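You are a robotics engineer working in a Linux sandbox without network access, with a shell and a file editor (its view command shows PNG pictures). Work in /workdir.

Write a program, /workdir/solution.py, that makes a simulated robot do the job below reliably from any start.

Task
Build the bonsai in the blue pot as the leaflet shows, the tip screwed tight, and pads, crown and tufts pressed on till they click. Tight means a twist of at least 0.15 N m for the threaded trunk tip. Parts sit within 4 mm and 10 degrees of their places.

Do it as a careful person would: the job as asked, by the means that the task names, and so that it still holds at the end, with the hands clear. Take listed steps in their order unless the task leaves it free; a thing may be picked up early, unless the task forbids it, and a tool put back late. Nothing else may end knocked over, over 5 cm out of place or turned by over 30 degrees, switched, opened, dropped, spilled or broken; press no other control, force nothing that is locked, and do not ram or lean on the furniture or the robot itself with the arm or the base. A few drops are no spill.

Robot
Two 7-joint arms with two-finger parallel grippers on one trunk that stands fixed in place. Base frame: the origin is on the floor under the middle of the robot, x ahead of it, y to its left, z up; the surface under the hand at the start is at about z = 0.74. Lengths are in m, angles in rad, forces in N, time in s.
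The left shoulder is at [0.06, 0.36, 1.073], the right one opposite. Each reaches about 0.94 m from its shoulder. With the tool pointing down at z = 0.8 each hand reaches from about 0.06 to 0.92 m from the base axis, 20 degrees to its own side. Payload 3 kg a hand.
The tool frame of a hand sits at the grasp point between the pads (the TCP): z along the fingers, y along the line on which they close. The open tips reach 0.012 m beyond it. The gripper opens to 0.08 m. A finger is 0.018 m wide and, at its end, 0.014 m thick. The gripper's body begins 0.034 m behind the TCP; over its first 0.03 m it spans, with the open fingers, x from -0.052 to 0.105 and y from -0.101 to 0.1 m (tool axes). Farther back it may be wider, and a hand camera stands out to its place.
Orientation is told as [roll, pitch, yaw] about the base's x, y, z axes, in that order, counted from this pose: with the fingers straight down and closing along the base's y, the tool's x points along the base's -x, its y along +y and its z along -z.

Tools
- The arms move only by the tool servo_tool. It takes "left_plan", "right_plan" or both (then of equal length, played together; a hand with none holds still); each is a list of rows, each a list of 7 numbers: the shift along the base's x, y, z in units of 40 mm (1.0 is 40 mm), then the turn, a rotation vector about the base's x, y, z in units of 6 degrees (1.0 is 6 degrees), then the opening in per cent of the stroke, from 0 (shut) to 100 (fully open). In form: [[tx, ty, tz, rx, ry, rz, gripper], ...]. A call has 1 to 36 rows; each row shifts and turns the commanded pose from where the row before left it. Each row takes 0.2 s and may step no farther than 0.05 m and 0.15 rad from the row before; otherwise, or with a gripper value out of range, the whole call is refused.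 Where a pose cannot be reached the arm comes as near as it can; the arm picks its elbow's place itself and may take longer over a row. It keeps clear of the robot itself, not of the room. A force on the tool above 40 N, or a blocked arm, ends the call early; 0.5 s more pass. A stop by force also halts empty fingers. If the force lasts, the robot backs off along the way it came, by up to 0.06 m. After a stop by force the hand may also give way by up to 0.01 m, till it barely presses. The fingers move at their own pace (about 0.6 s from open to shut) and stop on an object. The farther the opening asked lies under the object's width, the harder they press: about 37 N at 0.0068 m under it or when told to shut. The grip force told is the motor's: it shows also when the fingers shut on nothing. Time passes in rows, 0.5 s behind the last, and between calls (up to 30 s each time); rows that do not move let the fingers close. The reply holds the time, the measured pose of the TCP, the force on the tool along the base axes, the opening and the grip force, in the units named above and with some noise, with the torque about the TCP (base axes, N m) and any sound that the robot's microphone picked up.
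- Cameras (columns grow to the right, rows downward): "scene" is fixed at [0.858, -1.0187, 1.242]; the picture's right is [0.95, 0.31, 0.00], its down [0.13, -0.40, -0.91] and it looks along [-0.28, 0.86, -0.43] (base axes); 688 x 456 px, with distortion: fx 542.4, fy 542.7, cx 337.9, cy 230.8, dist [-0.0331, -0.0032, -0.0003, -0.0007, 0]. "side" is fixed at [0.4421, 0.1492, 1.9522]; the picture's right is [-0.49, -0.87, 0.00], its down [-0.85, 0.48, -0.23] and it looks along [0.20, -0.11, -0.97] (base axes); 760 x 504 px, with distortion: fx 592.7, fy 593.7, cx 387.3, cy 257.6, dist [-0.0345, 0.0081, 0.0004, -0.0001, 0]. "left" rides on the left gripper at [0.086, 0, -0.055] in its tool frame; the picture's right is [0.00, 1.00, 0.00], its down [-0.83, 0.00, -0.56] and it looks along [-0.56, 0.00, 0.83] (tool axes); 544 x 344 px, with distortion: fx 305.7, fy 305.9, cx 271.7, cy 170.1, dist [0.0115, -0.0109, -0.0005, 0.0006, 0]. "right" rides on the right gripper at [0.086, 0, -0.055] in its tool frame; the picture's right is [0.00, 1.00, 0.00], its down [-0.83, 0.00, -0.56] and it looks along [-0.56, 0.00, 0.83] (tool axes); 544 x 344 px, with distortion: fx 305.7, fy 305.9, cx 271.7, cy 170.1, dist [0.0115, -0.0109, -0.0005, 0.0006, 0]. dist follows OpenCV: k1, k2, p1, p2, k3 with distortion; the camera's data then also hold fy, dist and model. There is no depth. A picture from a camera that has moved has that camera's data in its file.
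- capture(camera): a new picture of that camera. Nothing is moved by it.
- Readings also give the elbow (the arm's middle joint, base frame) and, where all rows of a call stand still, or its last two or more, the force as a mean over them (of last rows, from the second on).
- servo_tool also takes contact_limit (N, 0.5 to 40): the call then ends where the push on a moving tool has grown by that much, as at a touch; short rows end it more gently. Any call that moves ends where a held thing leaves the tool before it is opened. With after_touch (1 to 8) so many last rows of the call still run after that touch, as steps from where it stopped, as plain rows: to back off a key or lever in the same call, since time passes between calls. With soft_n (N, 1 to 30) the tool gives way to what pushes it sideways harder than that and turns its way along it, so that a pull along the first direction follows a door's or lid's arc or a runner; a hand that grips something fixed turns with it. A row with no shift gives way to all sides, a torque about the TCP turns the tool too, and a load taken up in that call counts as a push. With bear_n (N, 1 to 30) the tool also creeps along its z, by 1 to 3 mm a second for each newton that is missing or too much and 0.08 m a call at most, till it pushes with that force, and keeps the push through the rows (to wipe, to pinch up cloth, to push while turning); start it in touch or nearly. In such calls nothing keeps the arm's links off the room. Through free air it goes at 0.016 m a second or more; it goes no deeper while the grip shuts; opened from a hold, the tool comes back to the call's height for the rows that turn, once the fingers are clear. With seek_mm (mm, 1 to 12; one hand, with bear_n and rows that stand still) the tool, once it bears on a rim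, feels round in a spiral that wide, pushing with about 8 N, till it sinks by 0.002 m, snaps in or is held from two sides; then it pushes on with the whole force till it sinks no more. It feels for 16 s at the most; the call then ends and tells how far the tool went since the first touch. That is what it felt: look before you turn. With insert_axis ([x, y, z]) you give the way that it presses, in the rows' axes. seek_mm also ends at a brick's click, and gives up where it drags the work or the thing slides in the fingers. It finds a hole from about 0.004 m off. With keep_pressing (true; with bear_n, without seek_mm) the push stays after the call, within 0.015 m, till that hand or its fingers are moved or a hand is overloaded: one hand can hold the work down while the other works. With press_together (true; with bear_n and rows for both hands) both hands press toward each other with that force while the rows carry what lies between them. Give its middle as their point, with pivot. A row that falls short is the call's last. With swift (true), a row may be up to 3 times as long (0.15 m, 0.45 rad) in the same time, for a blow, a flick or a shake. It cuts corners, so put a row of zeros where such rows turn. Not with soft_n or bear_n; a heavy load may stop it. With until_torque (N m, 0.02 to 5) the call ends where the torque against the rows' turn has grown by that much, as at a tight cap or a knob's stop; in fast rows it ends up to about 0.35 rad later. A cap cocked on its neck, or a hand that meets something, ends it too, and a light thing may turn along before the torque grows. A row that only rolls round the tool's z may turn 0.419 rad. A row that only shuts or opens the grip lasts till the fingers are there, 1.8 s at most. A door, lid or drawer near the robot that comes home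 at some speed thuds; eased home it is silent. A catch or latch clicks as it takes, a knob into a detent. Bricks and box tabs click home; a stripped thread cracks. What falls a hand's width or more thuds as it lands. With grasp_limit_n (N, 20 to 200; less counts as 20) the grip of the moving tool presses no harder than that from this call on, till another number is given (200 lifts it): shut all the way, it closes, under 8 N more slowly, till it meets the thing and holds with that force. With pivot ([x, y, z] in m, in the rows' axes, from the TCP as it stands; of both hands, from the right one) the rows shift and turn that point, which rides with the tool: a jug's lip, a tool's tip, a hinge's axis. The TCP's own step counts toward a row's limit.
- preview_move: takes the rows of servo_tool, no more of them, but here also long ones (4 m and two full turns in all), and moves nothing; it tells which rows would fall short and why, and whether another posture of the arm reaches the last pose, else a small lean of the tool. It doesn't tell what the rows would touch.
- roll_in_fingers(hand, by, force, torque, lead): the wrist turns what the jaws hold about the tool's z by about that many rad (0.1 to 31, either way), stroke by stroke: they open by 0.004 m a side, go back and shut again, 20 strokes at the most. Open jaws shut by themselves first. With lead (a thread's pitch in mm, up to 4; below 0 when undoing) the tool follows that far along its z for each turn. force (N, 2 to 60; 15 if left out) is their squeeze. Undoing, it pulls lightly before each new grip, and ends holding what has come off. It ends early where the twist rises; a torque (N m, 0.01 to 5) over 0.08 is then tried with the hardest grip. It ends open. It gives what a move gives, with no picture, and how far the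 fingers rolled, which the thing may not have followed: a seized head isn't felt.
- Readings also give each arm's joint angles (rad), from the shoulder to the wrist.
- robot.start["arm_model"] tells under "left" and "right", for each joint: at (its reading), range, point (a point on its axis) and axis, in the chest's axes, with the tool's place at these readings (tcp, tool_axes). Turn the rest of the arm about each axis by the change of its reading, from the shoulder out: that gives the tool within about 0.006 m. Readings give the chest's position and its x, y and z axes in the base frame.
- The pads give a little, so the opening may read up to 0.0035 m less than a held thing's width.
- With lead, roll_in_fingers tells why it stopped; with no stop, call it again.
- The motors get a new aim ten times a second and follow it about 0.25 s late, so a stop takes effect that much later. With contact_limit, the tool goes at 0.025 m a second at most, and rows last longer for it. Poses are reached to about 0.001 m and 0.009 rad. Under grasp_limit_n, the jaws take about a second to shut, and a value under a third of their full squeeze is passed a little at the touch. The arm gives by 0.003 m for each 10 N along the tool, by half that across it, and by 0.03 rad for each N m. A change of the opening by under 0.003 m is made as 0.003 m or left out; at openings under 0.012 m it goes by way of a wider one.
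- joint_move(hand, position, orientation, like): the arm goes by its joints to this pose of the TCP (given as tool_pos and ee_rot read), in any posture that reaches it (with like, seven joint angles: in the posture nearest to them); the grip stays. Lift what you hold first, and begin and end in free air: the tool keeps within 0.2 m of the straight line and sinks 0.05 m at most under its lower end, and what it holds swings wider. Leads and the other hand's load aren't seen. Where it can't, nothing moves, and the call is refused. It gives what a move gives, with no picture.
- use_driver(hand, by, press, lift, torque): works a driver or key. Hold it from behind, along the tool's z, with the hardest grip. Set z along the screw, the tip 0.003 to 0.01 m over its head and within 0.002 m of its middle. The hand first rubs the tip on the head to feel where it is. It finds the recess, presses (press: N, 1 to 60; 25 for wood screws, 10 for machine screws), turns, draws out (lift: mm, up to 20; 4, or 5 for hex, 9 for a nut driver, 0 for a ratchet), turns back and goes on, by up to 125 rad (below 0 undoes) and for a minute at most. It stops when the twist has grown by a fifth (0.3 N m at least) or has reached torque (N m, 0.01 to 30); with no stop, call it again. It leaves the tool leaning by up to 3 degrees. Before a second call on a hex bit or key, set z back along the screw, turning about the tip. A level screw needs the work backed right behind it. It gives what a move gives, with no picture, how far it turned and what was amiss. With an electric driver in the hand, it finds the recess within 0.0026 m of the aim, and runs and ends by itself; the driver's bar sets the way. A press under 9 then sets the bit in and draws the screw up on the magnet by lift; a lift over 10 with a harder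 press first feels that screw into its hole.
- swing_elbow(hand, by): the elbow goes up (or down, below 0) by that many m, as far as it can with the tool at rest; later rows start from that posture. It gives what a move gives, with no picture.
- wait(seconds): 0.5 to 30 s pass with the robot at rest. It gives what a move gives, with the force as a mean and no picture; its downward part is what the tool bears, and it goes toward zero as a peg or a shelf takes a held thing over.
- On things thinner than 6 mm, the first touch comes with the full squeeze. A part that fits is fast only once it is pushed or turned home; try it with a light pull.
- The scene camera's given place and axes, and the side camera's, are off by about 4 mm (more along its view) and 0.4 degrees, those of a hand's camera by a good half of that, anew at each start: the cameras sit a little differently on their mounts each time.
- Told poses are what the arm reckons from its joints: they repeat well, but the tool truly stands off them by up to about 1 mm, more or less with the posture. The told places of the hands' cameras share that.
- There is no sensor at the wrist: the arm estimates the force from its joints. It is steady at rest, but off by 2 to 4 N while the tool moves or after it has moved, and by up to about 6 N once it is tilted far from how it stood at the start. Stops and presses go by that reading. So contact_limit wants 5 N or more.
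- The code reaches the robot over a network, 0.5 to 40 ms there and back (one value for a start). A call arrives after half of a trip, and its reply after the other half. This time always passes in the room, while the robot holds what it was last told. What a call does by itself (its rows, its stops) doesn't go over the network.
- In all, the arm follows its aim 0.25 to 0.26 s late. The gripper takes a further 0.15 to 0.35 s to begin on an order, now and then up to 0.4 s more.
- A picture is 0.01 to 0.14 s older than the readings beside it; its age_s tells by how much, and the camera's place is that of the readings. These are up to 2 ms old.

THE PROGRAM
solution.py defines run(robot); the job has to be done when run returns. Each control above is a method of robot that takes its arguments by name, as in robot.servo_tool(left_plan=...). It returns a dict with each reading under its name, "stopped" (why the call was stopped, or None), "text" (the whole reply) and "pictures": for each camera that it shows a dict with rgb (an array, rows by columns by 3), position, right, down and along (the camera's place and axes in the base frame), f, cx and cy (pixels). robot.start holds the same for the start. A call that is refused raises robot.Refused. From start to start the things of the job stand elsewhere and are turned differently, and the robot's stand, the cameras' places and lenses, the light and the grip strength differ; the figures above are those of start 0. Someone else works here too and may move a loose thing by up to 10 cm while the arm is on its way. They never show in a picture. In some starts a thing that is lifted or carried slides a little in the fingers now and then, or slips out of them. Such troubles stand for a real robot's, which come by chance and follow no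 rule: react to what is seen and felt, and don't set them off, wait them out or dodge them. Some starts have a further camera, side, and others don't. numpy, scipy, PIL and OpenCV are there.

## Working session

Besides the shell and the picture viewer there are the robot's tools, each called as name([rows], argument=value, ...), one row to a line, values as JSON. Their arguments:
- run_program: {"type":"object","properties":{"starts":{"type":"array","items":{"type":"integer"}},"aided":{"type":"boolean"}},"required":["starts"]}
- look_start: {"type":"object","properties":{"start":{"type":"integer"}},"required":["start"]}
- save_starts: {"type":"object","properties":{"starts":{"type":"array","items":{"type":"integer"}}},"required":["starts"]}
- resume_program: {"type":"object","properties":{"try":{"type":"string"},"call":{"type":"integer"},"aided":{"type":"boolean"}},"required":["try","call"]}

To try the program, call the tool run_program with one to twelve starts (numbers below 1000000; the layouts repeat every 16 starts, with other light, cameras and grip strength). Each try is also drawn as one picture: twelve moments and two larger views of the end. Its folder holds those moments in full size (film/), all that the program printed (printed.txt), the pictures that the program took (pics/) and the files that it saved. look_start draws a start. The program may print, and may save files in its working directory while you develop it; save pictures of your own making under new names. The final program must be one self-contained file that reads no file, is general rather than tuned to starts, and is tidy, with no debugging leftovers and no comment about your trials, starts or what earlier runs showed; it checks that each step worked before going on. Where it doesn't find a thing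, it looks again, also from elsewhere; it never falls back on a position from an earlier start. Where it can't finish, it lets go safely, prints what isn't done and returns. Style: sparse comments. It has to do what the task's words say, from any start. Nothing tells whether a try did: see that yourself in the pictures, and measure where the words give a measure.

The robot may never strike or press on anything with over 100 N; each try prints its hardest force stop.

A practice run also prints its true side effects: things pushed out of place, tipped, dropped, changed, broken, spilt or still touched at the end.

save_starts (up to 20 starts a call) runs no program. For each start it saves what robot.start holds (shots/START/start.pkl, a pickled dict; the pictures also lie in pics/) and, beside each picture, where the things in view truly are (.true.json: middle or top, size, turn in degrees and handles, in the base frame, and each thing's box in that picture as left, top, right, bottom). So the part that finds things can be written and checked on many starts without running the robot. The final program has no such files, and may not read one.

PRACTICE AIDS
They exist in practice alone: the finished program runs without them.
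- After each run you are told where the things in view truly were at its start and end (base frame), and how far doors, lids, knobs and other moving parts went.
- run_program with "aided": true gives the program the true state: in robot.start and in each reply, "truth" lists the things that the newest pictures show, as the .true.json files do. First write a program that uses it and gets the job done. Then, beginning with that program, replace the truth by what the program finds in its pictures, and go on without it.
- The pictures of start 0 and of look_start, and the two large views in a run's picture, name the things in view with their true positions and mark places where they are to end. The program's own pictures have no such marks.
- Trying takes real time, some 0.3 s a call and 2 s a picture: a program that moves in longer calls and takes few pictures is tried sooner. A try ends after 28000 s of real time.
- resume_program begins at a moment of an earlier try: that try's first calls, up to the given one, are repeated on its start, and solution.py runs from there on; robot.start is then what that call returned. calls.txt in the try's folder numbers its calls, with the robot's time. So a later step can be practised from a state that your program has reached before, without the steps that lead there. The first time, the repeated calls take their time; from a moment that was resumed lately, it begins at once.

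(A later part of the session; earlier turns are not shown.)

```bash
cd /workdir; wc -l src/*.py; ls tmp runs | head -100; cat tmp/mk.sh; cat tmp/dev.py; cat tmp/ed.py
```

```text
   98 src/a_base.py
  219 src/b_models.py
  252 src/c_view.py
   93 src/d_arm.py
  167 src/e_hand.py
  221 src/f_find.py
  106 src/g_bench.py
   82 src/h_plan.py
  326 src/i_job.py
 1564 total
runs:
002_start0
003_start0
004_start0
005_start0
006_start0
007_start6
008_start0
009_start0
010_start0
011_start0
012_start0
013_start0
014_start0
015_start0
016_start0
017_start32
017_start33
017_start34
017_start35
017_start36
017_start37
017_start38
017_start39
018_start0
019_start0
020_start7
021_start3
021_start7
022_start49
022_start50
022_start52
022_start53
022_start54
022_start56
022_start57
022_start58
022_start59
022_start60
022_start61
022_start62
023_start63

tmp:
a.png
all.pkl
all1.pkl
b.png
build_all.py
build_all2.py
build_sec.py
build_sec2.py
c1.py
c2.py
c3.py
dev.py
ed.py
geo.py
init_sec.pkl
lib0.py
lib1.py
lib2.py
mk.sh
mont.py
o1.txt
o2.txt
off.py
only_stock.py
ov0.png
ov1.png
ov2.png
ov23.png
ov3.png
p1.py
p2.py
p3.py
sec.pkl
truth.py
viz.py
#!/bin/bash
# mk.sh [extra files]: builds solution.py
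cd /workdir; cat src/[a-z]_*.py "$@" > solution.py; python3 -m py_compile solution.py && wc -l solution.py


# ================================================================ DEV
import time as _time, pickle as _pickle
np.set_printoptions(precision=1, suppress=True, linewidth=200)
_R = {}
_LOG = open("log.txt", "w")
def _log(*a):
    print(f"[{_R['r'].get('t', 0):.0f}|{_time.process_time():.0f}]", *a, flush=True, file=_LOG)
def _p(T): return f"{T[:3, 3] * 1e3} z{T[:3, 2].round(2).tolist()} h{np.degrees(heading(T[:3, 0])):.1f}"
def _d(A, B):
    d = difference(A, B); return f"{d[:3] * 1e3}mm {np.degrees(d[3:])}deg"
def _wrap(cls, name, after):
    f = getattr(cls, name)
    def g(self, *a, **k):
        return after(f, self, *a, **k)
    setattr(cls, name, g)
def _init(f, self, robot):
    f(self, robot); _R['r'] = self.hands[0].readings; _R['b'] = self; _R['n'] = 0
_wrap(Builder, '__init__', _init)
def _note(f, self, reply):
    if reply['stopped'] or reply.get('heard'):
        _log('   ', self.name, 'stopped:', str(reply['stopped'])[:70], '| heard', reply.get('heard'), 'F', reply[self.name + '_force'],
             [(k[-12:], v) for k, v in reply.items() if 'went' in k or 'rolled' in k])
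    return f(self, reply)
_wrap(Hand, 'note', _note)
def _look(f, self):
    pic = self.robot.capture(camera=self.name)["pictures"][self.name]
    v = self.view(pic); _R['n'] += 1; v.n = _R['n']
    _R.setdefault('views', {})[v.n] = (self.name, {k: x for k, x in pic.items() if k != 'rgb'}, self.mount.copy(), self.gain.copy(), v.tool, v.width, v.load)
    return v
_wrap(Hand, 'look', _look)
_fit = fit_pose
def fit_pose(model, start, views, *a, **k):
    fit = _fit(model, start, views, *a, **k); _R['fit'] = (fit, start)
    if _R.get('tag'):
        _log('  ', _R['tag'], [v.n for v in views], _d(fit.T, start), f"share {fit.share():.2f} n{sum(map(len, fit.seen.values()))}")
        _R.setdefault('fits', []).append((_R['tag'], [v.n for v in views], model.points.astype('f4'), model.pieces, start, fit.T))
    return fit
def _tag(name):
    def w(f, self, *a, **k):
        _R['tag'] = name
        try: return f(self, *a, **k)
        finally: _R['tag'] = None
    return w
for _n in ('refit_part', 'refit_seat', 'refit_hold'): _wrap(Builder, _n, _tag(_n[6:]))
def _stock(f, self):
    f(self); b = self.bench
    _log('pot', _p(b.pot), 'mounts', [(h.mount * 1e3) for h in self.hands])
    _log('loose', [(p.kind, *(p.T[:2, 3] * 1e3).round().astype(int).tolist(), round(np.degrees(tilt_of(p.T)))) for p in b.loose])
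_wrap(Builder, 'take_stock', _stock)
def _plan(f, self, part, goals, entry=0.0, balls=None):
    p = f(self, part, goals, entry, balls)
    if p and balls is not None: pass
    elif p: _log('plan', part.kind, p.hand.name, f"cost {p.cost:.2f} lean {np.degrees(np.arctan2(-p.hold[0, 2], -p.hold[2, 2])):.0f} c {12 - apply(p.hold, grip_point(part.kind))[2] * 1e3:.1f} drop {p.drop * 1e3:.0f}", 'from', _p(p.start @ inverse(p.hold)), 'to', _p(p.goal @ inverse(p.hold)))
    else: _log('no plan', part.kind, (part.T[:2, 3] * 1e3), 'ahead' * (balls is not None))
    return p
_wrap(Builder, 'plan', _plan)
def _take(f, self, part, plan):
    f(self, part, plan); _log('  took', part.kind, 'w', plan.hand.width, 'hold vs plan', _d(plan.hand.hold, plan.hold))
_wrap(Builder, 'take', _take)
_lower = Builder.lower
def _lw(hand, goal, by):
    h = _lower(hand, goal, by); _R['goal'] = goal
    _log(f'  lowered to {h * 1e3:.1f} (asked {by * 1e3:.0f}) off', _d(hand.tool @ hand.hold, goal), 'F', hand.readings[hand.name + '_force'], 'w', hand.width); return h
Builder.lower = staticmethod(_lw)
def _press(f, self, force, seek=0):
    f(self, force, seek); _log(f'  pressed {force} seek {seek} off', _d(self.tool @ self.hold, _R['goal']), 'F', self.readings[self.name + '_force'], 'w', self.width)
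_wrap(Hand, 'press', _press)
def _do(f, self, step):
    _log('==', step.name); f(self, step)
_wrap(Builder, 'do', _do)
_print = print
def print(*a, **k):
    _print(*a, **k)
    if 'file' not in k: _print('!!!', *a, file=_LOG, flush=True)
_run = run
def run(robot):
    try: _run(robot)
    finally: _pickle.dump({k: _R.get(k) for k in ('views', 'fits')}, open('dev.pkl', 'wb'))
def _rt(f, self, tools, goal):
    try: f(self, tools, goal)
    finally:
        q = self.chain.solve(goal[None])[0][0]
        if np.abs(q - self.joints).max() > 0.8 or norm(difference(self.tool, goal)[:3]) > 0.003:
            _log('    travel', self.name, _d(self.tool, goal), 'ik', q.round(2).tolist(), 'real', self.joints.round(2).tolist())
_wrap(Hand, 'run_through', _rt)
def _stock2(f, self):
    f(self)
    if 'bench' not in _R:
        b = self.bench
        _R['bench'] = _pickle.dumps((dict(b.__dict__, loose=[(p.kind, p.T) for p in b.loose], built=[]), {k: v for k, v in self.hands[0].robot.start.items() if k != 'pictures'}))
        open('bench.pkl', 'wb').write(_R['bench'])
_wrap(Builder, 'take_stock', _stock2)
def sub(f,a,b):
    s=open('/workdir/src/'+f).read(); assert s.count(a)==1,(f,a,s.count(a)); open('/workdir/src/'+f,'w').write(s.replace(a,b))
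def cut(f,a,b,new):
    s=open('/workdir/src/'+f).read(); i=s.index(a); j=s.index(b,i) if b else len(s); open('/workdir/src/'+f,'w').write(s[:i]+new+s[j:])
```

```bash
cd /workdir; cat src/a_base.py src/b_models.py src/c_view.py
```

```text
"""Builds the cloud bonsai kit with two arms, guided by the hand cameras."""
from copy import copy
from functools import cached_property
from itertools import combinations

import cv2
import numpy as np
from scipy.interpolate import CubicSpline
from scipy.optimize import linear_sum_assignment
from scipy.spatial.distance import cdist
from scipy.spatial.transform import Rotation

MM = 1e-3
UP = np.array([0.0, 0.0, 1.0])
DOWNWARD = np.diag([-1.0, 1.0, -1.0])
HANDS = ("left", "right")


# ---------------------------------------------------------------- geometry

def unit(v):
    v = np.asarray(v, float)
    return v / np.maximum(np.linalg.norm(v, axis=-1, keepdims=True), 1e-12)


def norm(v):
    return float(np.linalg.norm(v))


def turn(rotvec):
    return cv2.Rodrigues(np.asarray(rotvec, float))[0]


def rotvec(R):
    return Rotation.from_matrix(R).as_rotvec()


def yawed(angle):
    return turn(UP * angle)


def align(a, b):
    """The smallest turn that takes direction a to direction b."""
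    axis = np.cross(unit(a), unit(b))
    return turn(unit(axis) * np.arctan2(norm(axis), unit(a) @ unit(b)))


def pose(R=None, p=(0, 0, 0)):
    T = np.eye(4)
    T[:3, 3] = p
    if R is not None:
        T[:3, :3] = R
    return T


def inverse(T):
    return pose(T[:3, :3].T, -T[:3, :3].T @ T[:3, 3])


def apply(T, points):
    return np.asarray(points, float) @ T[:3, :3].T + T[:3, 3]


def shifted(T, by):
    return pose(T[:3, :3], T[:3, 3] + by)


def nudged(T, step):
    """T shifted by step[:3] and turned about its origin by step[3:]."""
    return pose(turn(step[3:]) @ T[:3, :3], T[:3, 3] + step[:3])


def difference(A, B):
    """The shift and turn that take pose B to pose A."""
    return np.r_[A[:3, 3] - B[:3, 3], rotvec(A[:3, :3] @ B[:3, :3].T)]


def untwisted(T, like):
    """T with its turn about its own z taken from `like`."""
    return pose(align(like[:3, 2], T[:3, 2]) @ like[:3, :3], T[:3, 3])


def facing(place, yaw=0.0, pitch=0.0):
    """A tool pose, in degrees from straight down; a negative pitch lifts the camera's side."""
    return pose(yawed(np.radians(yaw)) @ turn([0, -np.radians(pitch), 0]) @ DOWNWARD, place)


def heading(v):
    return float(np.arctan2(v[1], v[0]))


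def tilt_of(T):
    return float(np.arccos(np.clip(T[2, 2], -1, 1)))


def ring(x, y, z, r, n=16):
    a = np.arange(n) * 2 * np.pi / n
    return np.c_[x + r * np.cos(a), y + r * np.sin(a), np.full(n, z)]


# ---------------------------------------------------------------- the kit (mm; built parts share the pot's axes)

BARK, DISC, HOLE, PEG, RIM, IN_MOSS, STEEL, LEAF, BLOSSOM, STONE, BLANK = range(1, 12)
# The mix of red, green and blue in which a material stands out; all zero means any contrast.
MATERIALS = {m: np.array(mix, float) for m, mix in {
    BARK: (-0.33, -0.33, -0.33), DISC: (0.4, 0.3, 0.4), HOLE: (-0.4, -0.3, -0.4), PEG: (-1.5, 1.5, 0),
    RIM: (0, -1, 1), IN_MOSS: (0, -1, 1), STEEL: (0, 0, 0), LEAF: (-0.6, 0, -0.2), BLOSSOM: (0.5, -1, 0),
    STONE: (0, 0, 0)}.items()}
# How far a material's contour strays from its model, in mm.
ROUGHNESS = np.array([1, 0.7, 0.1, 0.1, 0.2, 0.5, 0.2, 0.3, 1.5, 1.5, 0.8, 1]) * MM
COVERS = [(DISC, BARK), (HOLE, DISC), (PEG, BARK), (STEEL, IN_MOSS), (STEEL, RIM), (PEG, IN_MOSS), (STEEL, DISC),
          (STEEL, HOLE), (STEEL, BARK)]

SECTION_HEIGHT, SECTION_PITCH = 25.5, 26.0
PEG_FOOT, PEG_LENGTH = 28.0, 9.0
# foot and top as (x, y, radius), the coloured disc's radius, and each twig's nodes up to its peg
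SECTIONS = {
    "red": ((0, 0, 20.9), (-4, 0, 18.8), 16.65,
            [[(-21, 4, 13.5), (-50, 6, 11), (-72, 25, 10.6), (-85, 32, 19), (-88, 33, 25)],
             [(-21, 4, 13.5), (-51, 7, 10.6), (-82, -14.6, 9), (-99, -24, 18), (-104, -25, 25)]]),
    "yellow": ((-4, 0, 18.9), (4, -1, 17.4), 15.28,
               [[(17, 1, 13), (52, -3, 10.5), (82, -15.5, 9.3), (100, -21.5, 17.5), (104, -22, 25)],
                [(17, -1, 13), (48, -3.5, 10.8), (69.7, 22.5, 9.6), (81.5, 33, 18.4), (86, 34, 25)]]),
    "blue": ((4, -1, 17.7), (2, 3, 16.1), 13.85,
             [[(0, 13, 13), (5, 39, 10.7), (18.7, 59, 9.7), (26, 71.3, 17.5), (27, 74, 25)],
              [(1, 13, 13), (4, 39, 10.2), (-19, 56, 9.2), (-29.7, 66.5, 17.5), (-30, 70, 25)]]),
    "white": ((2, 3, 16.1), (-3, 0, 14.8), 12.55,
              [[(-11, -1, 13), (-32, 0.2, 10.5), (-44, -4.6, 10.5), (-54, -7.4, 17.2), (-56, -8, 25)]]),
    "orange": ((-3, 0, 14.9), (0, 0, 13.1), 10.83,
               [[(11, -1, 12.7), (26, -8.6, 12), (43, -7.7, 12), (49.3, -6.8, 18), (52, -8, 25)]]),
}
POT_HALF = (105, 70)
MOSS, RIM_TOP, STUMP_TOP, ROD_TOP, STUD_TOP = 43.5, 47.0, 57.5, 186.0, 198.7
ROD = (-8, 16)
HOLLOW_DEPTH = 6.0
HOLLOWS = {"large rock": (66, -34, 16.7), "medium rock": (74, 28, 13.65), "small rock": (-72, -36, 10.65)}
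TUFT_PEGS = [(24, -40, 46.3), (-36, -40, 46.3)]
# (height, radius) pairs of the round parts
PROFILES = {
    "large rock": [(0, 15), (10, 15.5), (18, 16.7), (28, 14.3), (36, 9), (40, 3)],
    "medium rock": [(0, 12), (8, 12.3), (14, 13.5), (22, 11.5), (28, 7.3), (31, 2.3)],
    "small rock": [(0, 9), (7, 9.3), (12, 10.8), (18, 9.5), (23.5, 6), (26, 2)],
    "tuft": [(0, 9.6), (5.4, 13.9), (10.7, 14.1), (17.2, 11.6), (21.4, 4.9)],
    "pad": [(0, 21), (6, 25.9), (12, 25.3), (19, 20.9), (23.9, 7)],
    "crown": [(0, 21), (7, 26.5), (15, 26.5), (25, 21), (31, 7)],
    "tip": [(0, 13), (15.2, 12.8), (26.2, 7.2), (30, 4)],
}
TIP_PEG_FOOT = 30.0
LEAFLET_WIDTH = 0.42


class Model:
    """A body as convex pieces, each a material and its corner points; higher pieces cover lower ones."""

    def __init__(self, pieces):
        pieces = sorted(pieces, key=lambda piece: piece[1][:, 2].max())
        self.points = np.vstack([points for _, points in pieces]) * MM
        ends = np.cumsum([0] + [len(points) for _, points in pieces])
        self.pieces = [(m, np.arange(ends[i], ends[i + 1])) for i, (m, _) in enumerate(pieces)]

    def bodies(self, T):
        return [apply(T, self.points[index]) for _, index in self.pieces]


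def box(x0, x1, y0, y1, z0, z1):
    return np.array([[x, y, z] for x in (x0, x1) for y in (y0, y1) for z in (z0, z1)], float)


def lathe(x, y, profile, n=16):
    return np.vstack([ring(x, y, z, r, n) for z, r in profile])


def twig_line(nodes, n=12):
    line = CubicSpline(np.linspace(0, 1, len(nodes)), nodes, bc_type="natural")(np.linspace(0, 1, n + 1))
    return line, np.linspace(5.8, 2.8, n + 1)


def twig_pieces(nodes):
    line, radii = twig_line(nodes)
    along = unit(np.gradient(line, axis=0))
    side = unit(np.cross(UP, line[-1] - line[0]))
    side = unit(side - along * (along @ side)[:, None])
    circle = ring(0, 0, 0, 1, 12)
    rings = line[:, None] + radii[:, None, None] * (side[:, None] * circle[:, :1]
                                                    + np.cross(along, side)[:, None] * circle[:, 1:2])
    return [(BARK, np.vstack(rings[i:i + 2])) for i in range(len(line) - 1)]


def peg_pieces(x, y, z):
    return [(BARK, lathe(x, y, [(z - 3.3, 5.9), (z, 5.9)])),
            (PEG, lathe(x, y, [(z, 2.04), (z + PEG_LENGTH - 1.1, 2.04), (z + PEG_LENGTH - 0.1, 1.04)], 12))]


def section_pieces(name):
    foot, top, disc, twigs = SECTIONS[name]
    h = SECTION_HEIGHT
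    pieces = [(BARK, np.vstack([ring(foot[0], foot[1], 0, foot[2]), ring(top[0], top[1], h - 0.1, top[2])])),
              (DISC, ring(top[0], top[1], h, disc, 32))]
    pieces.append((HOLE, box(-4.11, 4.11, -4.11, 4.11, h + 0.02, h + 0.02)))
    for nodes in twigs:
        pieces += twig_pieces(nodes) + peg_pieces(*nodes[-1][:2], PEG_FOOT)
    return pieces


def rod_pieces(above):
    x, y = ROD
    return [(STEEL, box(x - 4, x + 4, y - 4, y + 4, above, ROD_TOP)),
            (STEEL, lathe(x, y, [(ROD_TOP, 2.9), (STUD_TOP - 1, 2.9), (STUD_TOP, 1.9)]))]


def tray_pieces():
    (x, y), wall, rim = POT_HALF, 5.8, RIM_TOP
    pieces = []
    for s in (-1, 1):
        pieces.append((RIM, np.vstack([box(12 - x, x - 12, s * (y - wall), s * (y - wall), MOSS, rim),
                                       box(12 - x, x - 12, s * y, s * y, rim, rim)])))
        pieces.append((RIM, np.vstack([box(s * (x - wall), s * (x - wall), 12 - y, y - 12, MOSS, rim),
                                       box(s * x, s * x, 12 - y, y - 12, rim, rim)])))
        pieces += [(BLANK, box(s * (x - 14), s * (x + 2), t * (y - 14), t * (y + 2), MOSS, rim + 1)) for t in (-1, 1)]
    pieces += [(IN_MOSS, ring(hx, hy, MOSS, r, 32)) for hx, hy, r in HOLLOWS.values()]
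    for px, py, pz in TUFT_PEGS:
        pieces += [(IN_MOSS, lathe(px, py, [(MOSS, 5.75), (pz, 5.75)])),
                   (BLANK, lathe(px, py, [(pz, 2), (pz + PEG_LENGTH, 2)]))]
    return pieces + [(IN_MOSS, lathe(*ROD, [(MOSS, 28.5), (STUMP_TOP, 20.9)]))]


def part_pieces(kind):
    if kind in SECTIONS:
        return section_pieces(kind)
    if kind == "tip":
        return [(BARK, lathe(0, 0, PROFILES[kind][:3])), (BARK, lathe(0, 0, PROFILES[kind][2:]))] + peg_pieces(
            0, 0, TIP_PEG_FOOT)
    material = STONE if kind in HOLLOWS else BLOSSOM if kind == "tuft" else LEAF
    return [(material, lathe(0, 0, PROFILES[kind], 24))]


def finger_pieces(width):
    """Both fingers in the tool frame, in m."""
    pieces = []
    for s in (-1, 1):
        inner = s * width / 2 / MM
        tip = box(-9.5, 9.5, inner, inner + s * 15, -10, 12)
        shank = np.vstack([box(-10, 10, inner + s * 4, inner + s * 15, -10, -10),
                           box(-11, 11, inner + s * 14, inner + s * 27, -50, -26)])
        pieces += [tip * MM, shank * MM]
    return pieces


def balls_at(points, radius):
    points = np.reshape(points, (-1, 3))
    return np.c_[points, np.broadcast_to(radius, len(points))]


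def spaced(corners, step):
    """Points along the line through the corners."""
    corners = np.asarray(corners, float)
    run = np.r_[0, np.cumsum(np.linalg.norm(np.diff(corners, axis=0), axis=1))]
    at = np.linspace(0, run[-1], int(run[-1] / step) + 2)
    return np.column_stack([np.interp(at, run, column) for column in corners.T])


def shell_balls(x, y, profile):
    rings = [ring(x, y, z - 2, max(r - 2, 0), int(r) + 1) for z, r in spaced([*profile, (profile[-1][0], 0)], 7)]
    return balls_at(np.vstack(rings), 3)


def peg_balls(x, y, z):
    return np.array([[x, y, z - 3, 6], [x, y, z + 3, 2.5], [x, y, z + PEG_LENGTH - 2, 2.5]])


def twig_balls(name):
    return np.vstack([balls for nodes in SECTIONS[name][3]
                      for balls in (balls_at(*twig_line(nodes, 18)), peg_balls(*nodes[-1][:2], PEG_FOOT))]) * MM


def part_balls(kind):
    if kind in SECTIONS:
        foot, top = SECTIONS[kind][:2]
        body = [shell_balls(*foot[:2], [(3, foot[2]), (10, foot[2])]),
                shell_balls(*top[:2], [(17, top[2]), (SECTION_HEIGHT, top[2])])]
        return np.vstack([np.vstack(body) * MM, twig_balls(kind)])
    pegs = [peg_balls(0, 0, TIP_PEG_FOOT)] if kind == "tip" else []
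    return np.vstack([shell_balls(0, 0, PROFILES[kind]), *pegs]) * MM


def pot_balls():
    x, y = np.array(POT_HALF) - 3
    walls = [spaced([(x, y, z), (-x, y, z), (-x, -y, z), (x, -y, z), (x, y, z)], 8) for z in (14, 29, RIM_TOP - 3)]
    moss = [spaced([(9 - x, row, MOSS - 3), (x - 9, row, MOSS - 3)], 13) for row in np.arange(9 - y, y, 13)]
    return np.vstack([balls_at(np.vstack(walls + moss), 3.3), shell_balls(*ROD, [(MOSS, 28.5), (STUMP_TOP, 21)]),
                      balls_at(spaced([(*ROD, STUMP_TOP), (*ROD, ROD_TOP - 4)], 4), 5.4),
                      balls_at(spaced([(*ROD, ROD_TOP), (*ROD, STUD_TOP - 2.5)], 3), 3.2),
                      *(peg_balls(*peg) for peg in TUFT_PEGS)]) * MM


class Step:
    """One part's seat in the pot's frame, how far above it the part enters, and the section that bears it."""

    def __init__(self, kind, seat, entry, on=None):
        self.kind, self.seat, self.entry, self.on = kind, pose(None, np.array(seat) * MM), entry * MM, on
        self.name = kind + " section" * (kind in SECTIONS) + (f" on the {on.name}" if on else "")


def leaflet_steps():
    rocks = [Step(kind, (x, y, MOSS - HOLLOW_DEPTH), HOLLOW_DEPTH) for kind, (x, y, _) in HOLLOWS.items()]
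    tufts = [Step("tuft", peg, PEG_LENGTH) for peg in TUFT_PEGS]
    levels = STUMP_TOP + SECTION_PITCH * np.arange(len(SECTIONS) + 1)
    trunk = [Step(name, (*ROD, z), STUD_TOP - z) for name, z in zip([*SECTIONS, "tip"], levels)]
    pads = [Step("pad", (*np.add(ROD, nodes[-1][:2]), z + PEG_FOOT), PEG_LENGTH, section)
            for section, z in zip(trunk[:-1], levels) for nodes in SECTIONS[section.kind][3]]
    return rocks + tufts + trunk + pads + [Step("crown", (*ROD, levels[-1] + TIP_PEG_FOOT), PEG_LENGTH, trunk[-1])]


KINDS = [*SECTIONS, *PROFILES]
MODELS = {kind: Model(part_pieces(kind)) for kind in KINDS}
BALLS = {kind: part_balls(kind) for kind in KINDS}
POT_BALLS = pot_balls()


# ---------------------------------------------------------------- pictures and edge fitting

MOUNT_SPREAD = np.array([0.003, 0.003, 0.003, 0.005, 0.005, 0.005, 0.004])


def ramp(x, low, high):
    return np.clip((x - low) / (high - low), 0, 1)


def stone_colour(view, red, blue, bright):
    """Greyer than the table round about, and not in deep shade."""
    around = [cv2.resize(cv2.medianBlur(np.uint8(np.clip(x[::3, ::3], 0, 255)), 31), x.shape[::-1]).astype(np.float32)
              for x in (blue * 250 + 128, bright * 150)]
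    greyer = blue - np.maximum((around[0] - 128) / 250, -0.02)
    return ramp(greyer, 0.02, 0.06) * ramp(np.abs(red), 0.16, 0.1) * ramp(bright * 150 / (around[1] + 1), 0.55, 0.75)


COLOURS = {
    "table": lambda view, r, b, v: ramp(np.abs(r), 0.2, 0.12) * ramp(np.abs(b - 0.06), 0.26, 0.18) * ramp(v, 0.5, 0.65),
    "board": lambda view, r, b, v: ramp(np.abs(r - 0.2), 0.2, 0.14) * ramp(np.abs(b + 0.4), 0.28, 0.22) * ramp(v, 0.5, 0.65),
    "rim": lambda view, r, b, v: ramp(b - r, 0.15, 0.4) * ramp(r, 0, -0.1),
    "leaf": lambda view, r, b, v: ramp(r, -0.12, -0.26) * ramp(b, 0, -0.12),
    "lime": lambda view, r, b, v: ramp(r, -0.12, -0.26) * ramp(b - r, -0.05, -0.3),
    "tuft": lambda view, r, b, v: ramp(r, 0.22, 0.38) * ramp(b, 0.16, 0.27),
    "bark": lambda view, r, b, v: ramp(v, 0.68, 0.48) * ramp(r - b, 0.05, 0.17) * ramp(r, 0, 0.1),
    "red": lambda view, r, b, v: ramp(r, 0.6, 0.8) * ramp(np.abs(b), 0.27, 0.17) * ramp(v, 0.35, 0.5),
    "yellow": lambda view, r, b, v: ramp(b, -0.55, -0.75) * ramp(np.abs(r - 0.05), 0.25, 0.15) * ramp(v, 0.45, 0.6),
    "blue": lambda view, r, b, v: ramp(b, 0.3, 0.48) * ramp(r, -0.15, -0.28) * ramp(v, 0.4, 0.55),
    "orange": lambda view, r, b, v: ramp(r, 0.33, 0.48) * ramp(b, -0.25, -0.42) * ramp(v, 0.45, 0.6),
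    "white": lambda view, r, b, v: ramp(np.abs(r + 0.02), 0.18, 0.1) * ramp(b, -0.02, 0.06) * ramp(v, 0.6, 0.9),
    "stone": stone_colour,
}


class View:
    """A picture with its camera; `mount` is the hand's shared correction of the told camera pose."""

    def __init__(self, picture, mount, gain, tool, width, load=None):
        self.rgb = cv2.GaussianBlur(np.asarray(picture["rgb"], np.float32), (0, 0), 0.6)
        self.size = np.array(self.rgb.shape[1::-1])
        axes = np.array([picture[k] for k in ("right", "down", "along")], float).T
        self.told = pose(Rotation.from_matrix(axes).as_matrix(), picture["position"])
        self.told_focal = np.array([picture["f"], picture.get("fy", picture["f"])], float)
        self.centre = np.array([picture["cx"], picture["cy"]], float)
        self.dist = np.array(picture.get("dist", np.zeros(5)), float)
        self.mount, self.gain, self.tool, self.width, self.load = mount, gain, tool, width, load
        self.layers = {}

    @property
    def camera(self):
        return self.told @ nudged(np.eye(4), self.mount[:6])

    @property
    def focal(self):
        return self.told_focal * (1 + self.mount[6])

    def local(self, points):
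        camera = self.camera
        return (np.asarray(points, float) - camera[:3, 3]) @ camera[:3, :3]

    def project(self, points):
        q = self.local(points)
        z = np.maximum(q[..., 2], 1e-3)
        x, y = q[..., 0] / z, q[..., 1] / z
        k1, k2, p1, p2, k3 = self.dist
        r2 = np.minimum(x * x + y * y, 1.5)
        k = 1 + r2 * (k1 + r2 * (k2 + r2 * k3))
        xy = np.stack([x * k + 2 * p1 * x * y + p2 * (r2 + 2 * x * x),
                       y * k + 2 * p2 * x * y + p1 * (r2 + 2 * y * y)], -1)
        return xy * self.focal + self.centre

    def rays(self, pixels):
        matrix = np.array([[self.focal[0], 0, self.centre[0]], [0, self.focal[1], self.centre[1]], [0, 0, 1]])
        xy = cv2.undistortPoints(np.asarray(pixels, float).reshape(-1, 1, 2), matrix, self.dist).reshape(-1, 2)
        return unit(np.c_[xy, np.ones(len(xy))] @ self.camera[:3, :3].T)

    def at_height(self, pixels, z):
        rays, eye = self.rays(pixels), self.camera[:3, 3]
        return eye + rays * ((z - eye[2]) / np.minimum(rays[:, 2], -0.05))[:, None]

    def inside(self, uv, margin=2):
        return np.all((uv >= margin) & (uv <= self.size - 1 - margin), -1)

    def sample(self, uv, image=None):
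        image = self.rgb if image is None else image
        grid = np.asarray(uv, np.float32).reshape(len(uv), -1, 2)
        values = cv2.remap(image, grid, None, cv2.INTER_LINEAR, borderMode=cv2.BORDER_REPLICATE)
        return values.reshape(uv.shape[:-1] + image.shape[2:])

    def paint(self, canvas, points, value):
        if np.all(self.local(points)[:, 2] > 0.005):
            corners = np.clip(self.project(points), -3000, 3000).astype(np.float32)
            cv2.fillConvexPoly(canvas, np.int32(cv2.convexHull(corners) * 16), value, shift=4)

    @cached_property
    def colour(self):
        """Redness, blueness and brightness, all against the table's."""
        rgb = self.rgb * np.float32(self.gain) + 0.03
        return np.log(rgb[..., 0] / rgb[..., 1]), np.log(rgb[..., 2] / rgb[..., 1]), rgb.max(-1)

    def layer(self, name):
        """How well each pixel has the named colour, from 0 to 1."""
        if name not in self.layers:
            self.layers[name] = COLOURS[name](self, *self.colour)
        return self.layers[name]

    def mask(self, bodies=()):
        """The pixels behind the hand's own fingers, what they hold, and the given convex bodies."""
        bodies = [*bodies, *(apply(self.tool, piece) for piece in finger_pieces(self.width))]
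        if self.load is not None:
            kind, hold = self.load
            bodies += MODELS[kind].bodies(self.tool @ hold)
        mask = np.zeros(self.rgb.shape[:2], np.uint8)
        for body in bodies:
            self.paint(mask, body, 1)
        return cv2.dilate(mask, np.ones((9, 9), np.uint8)) > 0

    def from_tool(self):
        """The same picture in the tool's frame, with the load unmasked."""
        view = copy(self)
        view.told, view.tool, view.load = inverse(self.tool) @ self.told, np.eye(4), None
        return view


def outline(view, model, T, hidden=None, spacing=2.5):
    """Visible contour samples of a model: (corner a, corner b, blend, image normal, material)."""
    world = apply(T, model.points)
    uv = view.project(world)
    ahead = view.local(world)[:, 2] > 0.005
    layer = np.zeros(view.rgb.shape[:2], np.uint8)
    found = []
    for material, index in model.pieces:
        if not ahead[index].all() or np.abs(uv[index]).max() > 3000:
            continue
        hull = index[cv2.convexHull(uv[index].astype(np.float32), returnPoints=False).ravel()]
        cv2.fillConvexPoly(layer, np.int32(uv[hull] * 16), material, shift=4)
        if material == BLANK:
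            continue
        after = np.roll(hull, -1)
        side = uv[after] - uv[hull]
        length = np.linalg.norm(side, axis=1) + 1e-9
        ends = np.cumsum(length)
        along = np.arange(spacing / 2, ends[-1], spacing)
        k = np.searchsorted(ends, along)
        normal = side[k, ::-1] / length[k, None] * [1, -1]
        found.append((hull[k], after[k], 1 - (ends[k] - along) / length[k], normal, np.full(len(k), material)))
    if not found:
        return None
    a, b, blend, normal, material = (np.concatenate(x) for x in zip(*found))
    at = uv[a] + (uv[b] - uv[a]) * blend[:, None]
    keep = view.inside(at, 4)
    inner, outer = (np.int32(np.clip(at + normal * s, 0, view.size - 1) + 0.5) for s in (-1.5, 2))
    keep &= (layer[inner[:, 1], inner[:, 0]] == material) & (layer[outer[:, 1], outer[:, 0]] != material)
    beyond = layer[outer[:, 1], outer[:, 0]]
    keep &= beyond != BLANK
    for covering, covered in COVERS:
        keep &= (material != covered) | (beyond != covering)
    if hidden is not None:
        keep &= ~hidden[inner[:, 1], inner[:, 0]] & ~hidden[outer[:, 1], outer[:, 0]]
    return tuple(x[keep] for x in (a, b, blend, normal, material)) if keep.any() else None


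def edge_strength(view, at, normal, material, offsets):
    """How much like the material's border the picture looks at each offset along the normals."""
    steps = np.r_[offsets[0] - 1, offsets[0] - 0.5, offsets, offsets[-1] + 0.5, offsets[-1] + 1]
    line = at[:, None] + normal[:, None] * steps[:, None]
    across = normal[:, None, ::-1] * [1, -1]
    colour = sum(view.sample(line + across * k) for k in (-1, 0, 1)) / 3
    change = colour[:, :-4] - colour[:, 4:]
    level = (colour[:, :-4] + colour[:, 4:]).mean(-1) / 2 + 25
    strength = np.zeros(change.shape[:2])
    for m in np.unique(material):
        rows, mix = material == m, MATERIALS[m]
        strength[rows] = change[rows] @ mix if np.any(mix) else np.linalg.norm(change[rows], axis=-1) * 0.6
    return strength, level


def find_edges(view, at, normal, material, reach):
    """The nearest clear border along each normal: (pixels, weights)."""
    offsets = np.arange(-reach, reach + 0.1, 0.5)
    strength, level = edge_strength(view, at, normal, material, offsets)
    peak = (strength[:, 1:-1] >= strength[:, :-2]) & (strength[:, 1:-1] > strength[:, 2:])
    contrast = (strength / level)[:, 1:-1]
    merit = peak * np.clip(contrast, 0, 0.5) * np.exp(-0.5 * (offsets[1:-1] / (0.7 * reach)) ** 2)
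    best, rows = merit.argmax(1), np.arange(len(at))
    low, mid, high = (strength[rows, best + k] for k in range(3))
    offset = offsets[best + 1] + 0.25 * (high - low) / np.maximum(2 * mid - low - high, 1e-6)
    weight = (merit[rows, best] > 0) * np.clip((contrast[rows, best] - 0.03) / 0.12, 0, 1)
    return at + normal * np.where(weight > 0, offset, 0)[:, None], weight


class Fit:
    """A fitted pose, its covariance, and per material the share of the contour that was seen."""

    def __init__(self, T, covariance, seen):
        self.T, self.covariance, self.seen = T, covariance, seen

    def share(self, *materials):
        hits = [self.seen[m] for m in materials or self.seen if m in self.seen]
        return float(np.concatenate(hits).mean()) if hits else 0.0


def fit_pose(model, start, views, spread, reaches=(6, 4, 3, 2), prior=None, hidden=None, mounts=()):
    """Slides the model's contours onto the pictures' edges.

    spread is the doubt about `prior` (shift, turn; base axes); `mounts` are refined along with the pose."""
    T = start
    prior = start if prior is None else prior
    hidden = hidden or [view.mask() for view in views]
    spread = np.concatenate([spread] + [MOUNT_SPREAD] * len(mounts))
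    covariance, seen = np.diag(spread ** 2), {}
    for reach in reaches:
        blocks = [edge_equations(view, model, T, mask, reach, mounts) for view, mask in zip(views, hidden)]
        blocks = [block for block in blocks if block is not None]
        if not blocks:
            return Fit(T, covariance, {})
        J, miss, weight, noise, material = (np.concatenate(x) for x in zip(*blocks))
        offset = np.concatenate([difference(T, prior), *mounts])
        step = np.zeros(len(spread))
        for _ in range(5):
            w = (weight / noise) ** 2 / (1 + ((miss + J @ step) / np.maximum(noise, reach / 4)) ** 2) / 4
            covariance = np.linalg.inv((J.T * w) @ J + np.diag(spread ** -2))
            step = -covariance @ ((J.T * w) @ miss + offset / spread ** 2)
        T = nudged(T, step[:6])
        for i, mount in enumerate(mounts):
            mount += step[6 + 7 * i:13 + 7 * i]
        hit = (weight > 0.2) & (np.abs(miss + J @ step) < 1.5 * noise)
        seen = {m: hit[material == m] for m in np.unique(material)}
    return Fit(T, covariance[:6, :6], seen)


def edge_equations(view, model, T, hidden, reach, mounts):
    """Per contour sample: the derivatives of its miss, the miss, its weight, its noise and its material."""
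    samples = outline(view, model, T, hidden)
    if samples is None:
        return None
    a, b, blend, normal, material = samples
    local = model.points[a] + (model.points[b] - model.points[a]) * blend[:, None]
    at = view.project(apply(T, local))
    noise = np.hypot(0.4, ROUGHNESS[material] * view.focal[0] / view.local(apply(T, local))[:, 2])
    edge, weight = find_edges(view, at, normal, material, max(reach, np.round(2 * np.median(noise))))
    J = np.zeros((len(at), 6 + 7 * len(mounts)))
    for i, step in enumerate(np.eye(6) * 1e-5):
        J[:, i] = ((view.project(apply(nudged(T, step), local)) - at) * normal).sum(1) / 1e-5
    for k, mount in enumerate(mounts):
        for i in range(7 if mount is view.mount else 0):
            mount[i] += 1e-5
            J[:, 6 + 7 * k + i] = ((view.project(apply(T, local)) - at) * normal).sum(1) / 1e-5
            mount[i] -= 1e-5
    return J, ((at - edge) * normal).sum(1), weight, noise, material
```

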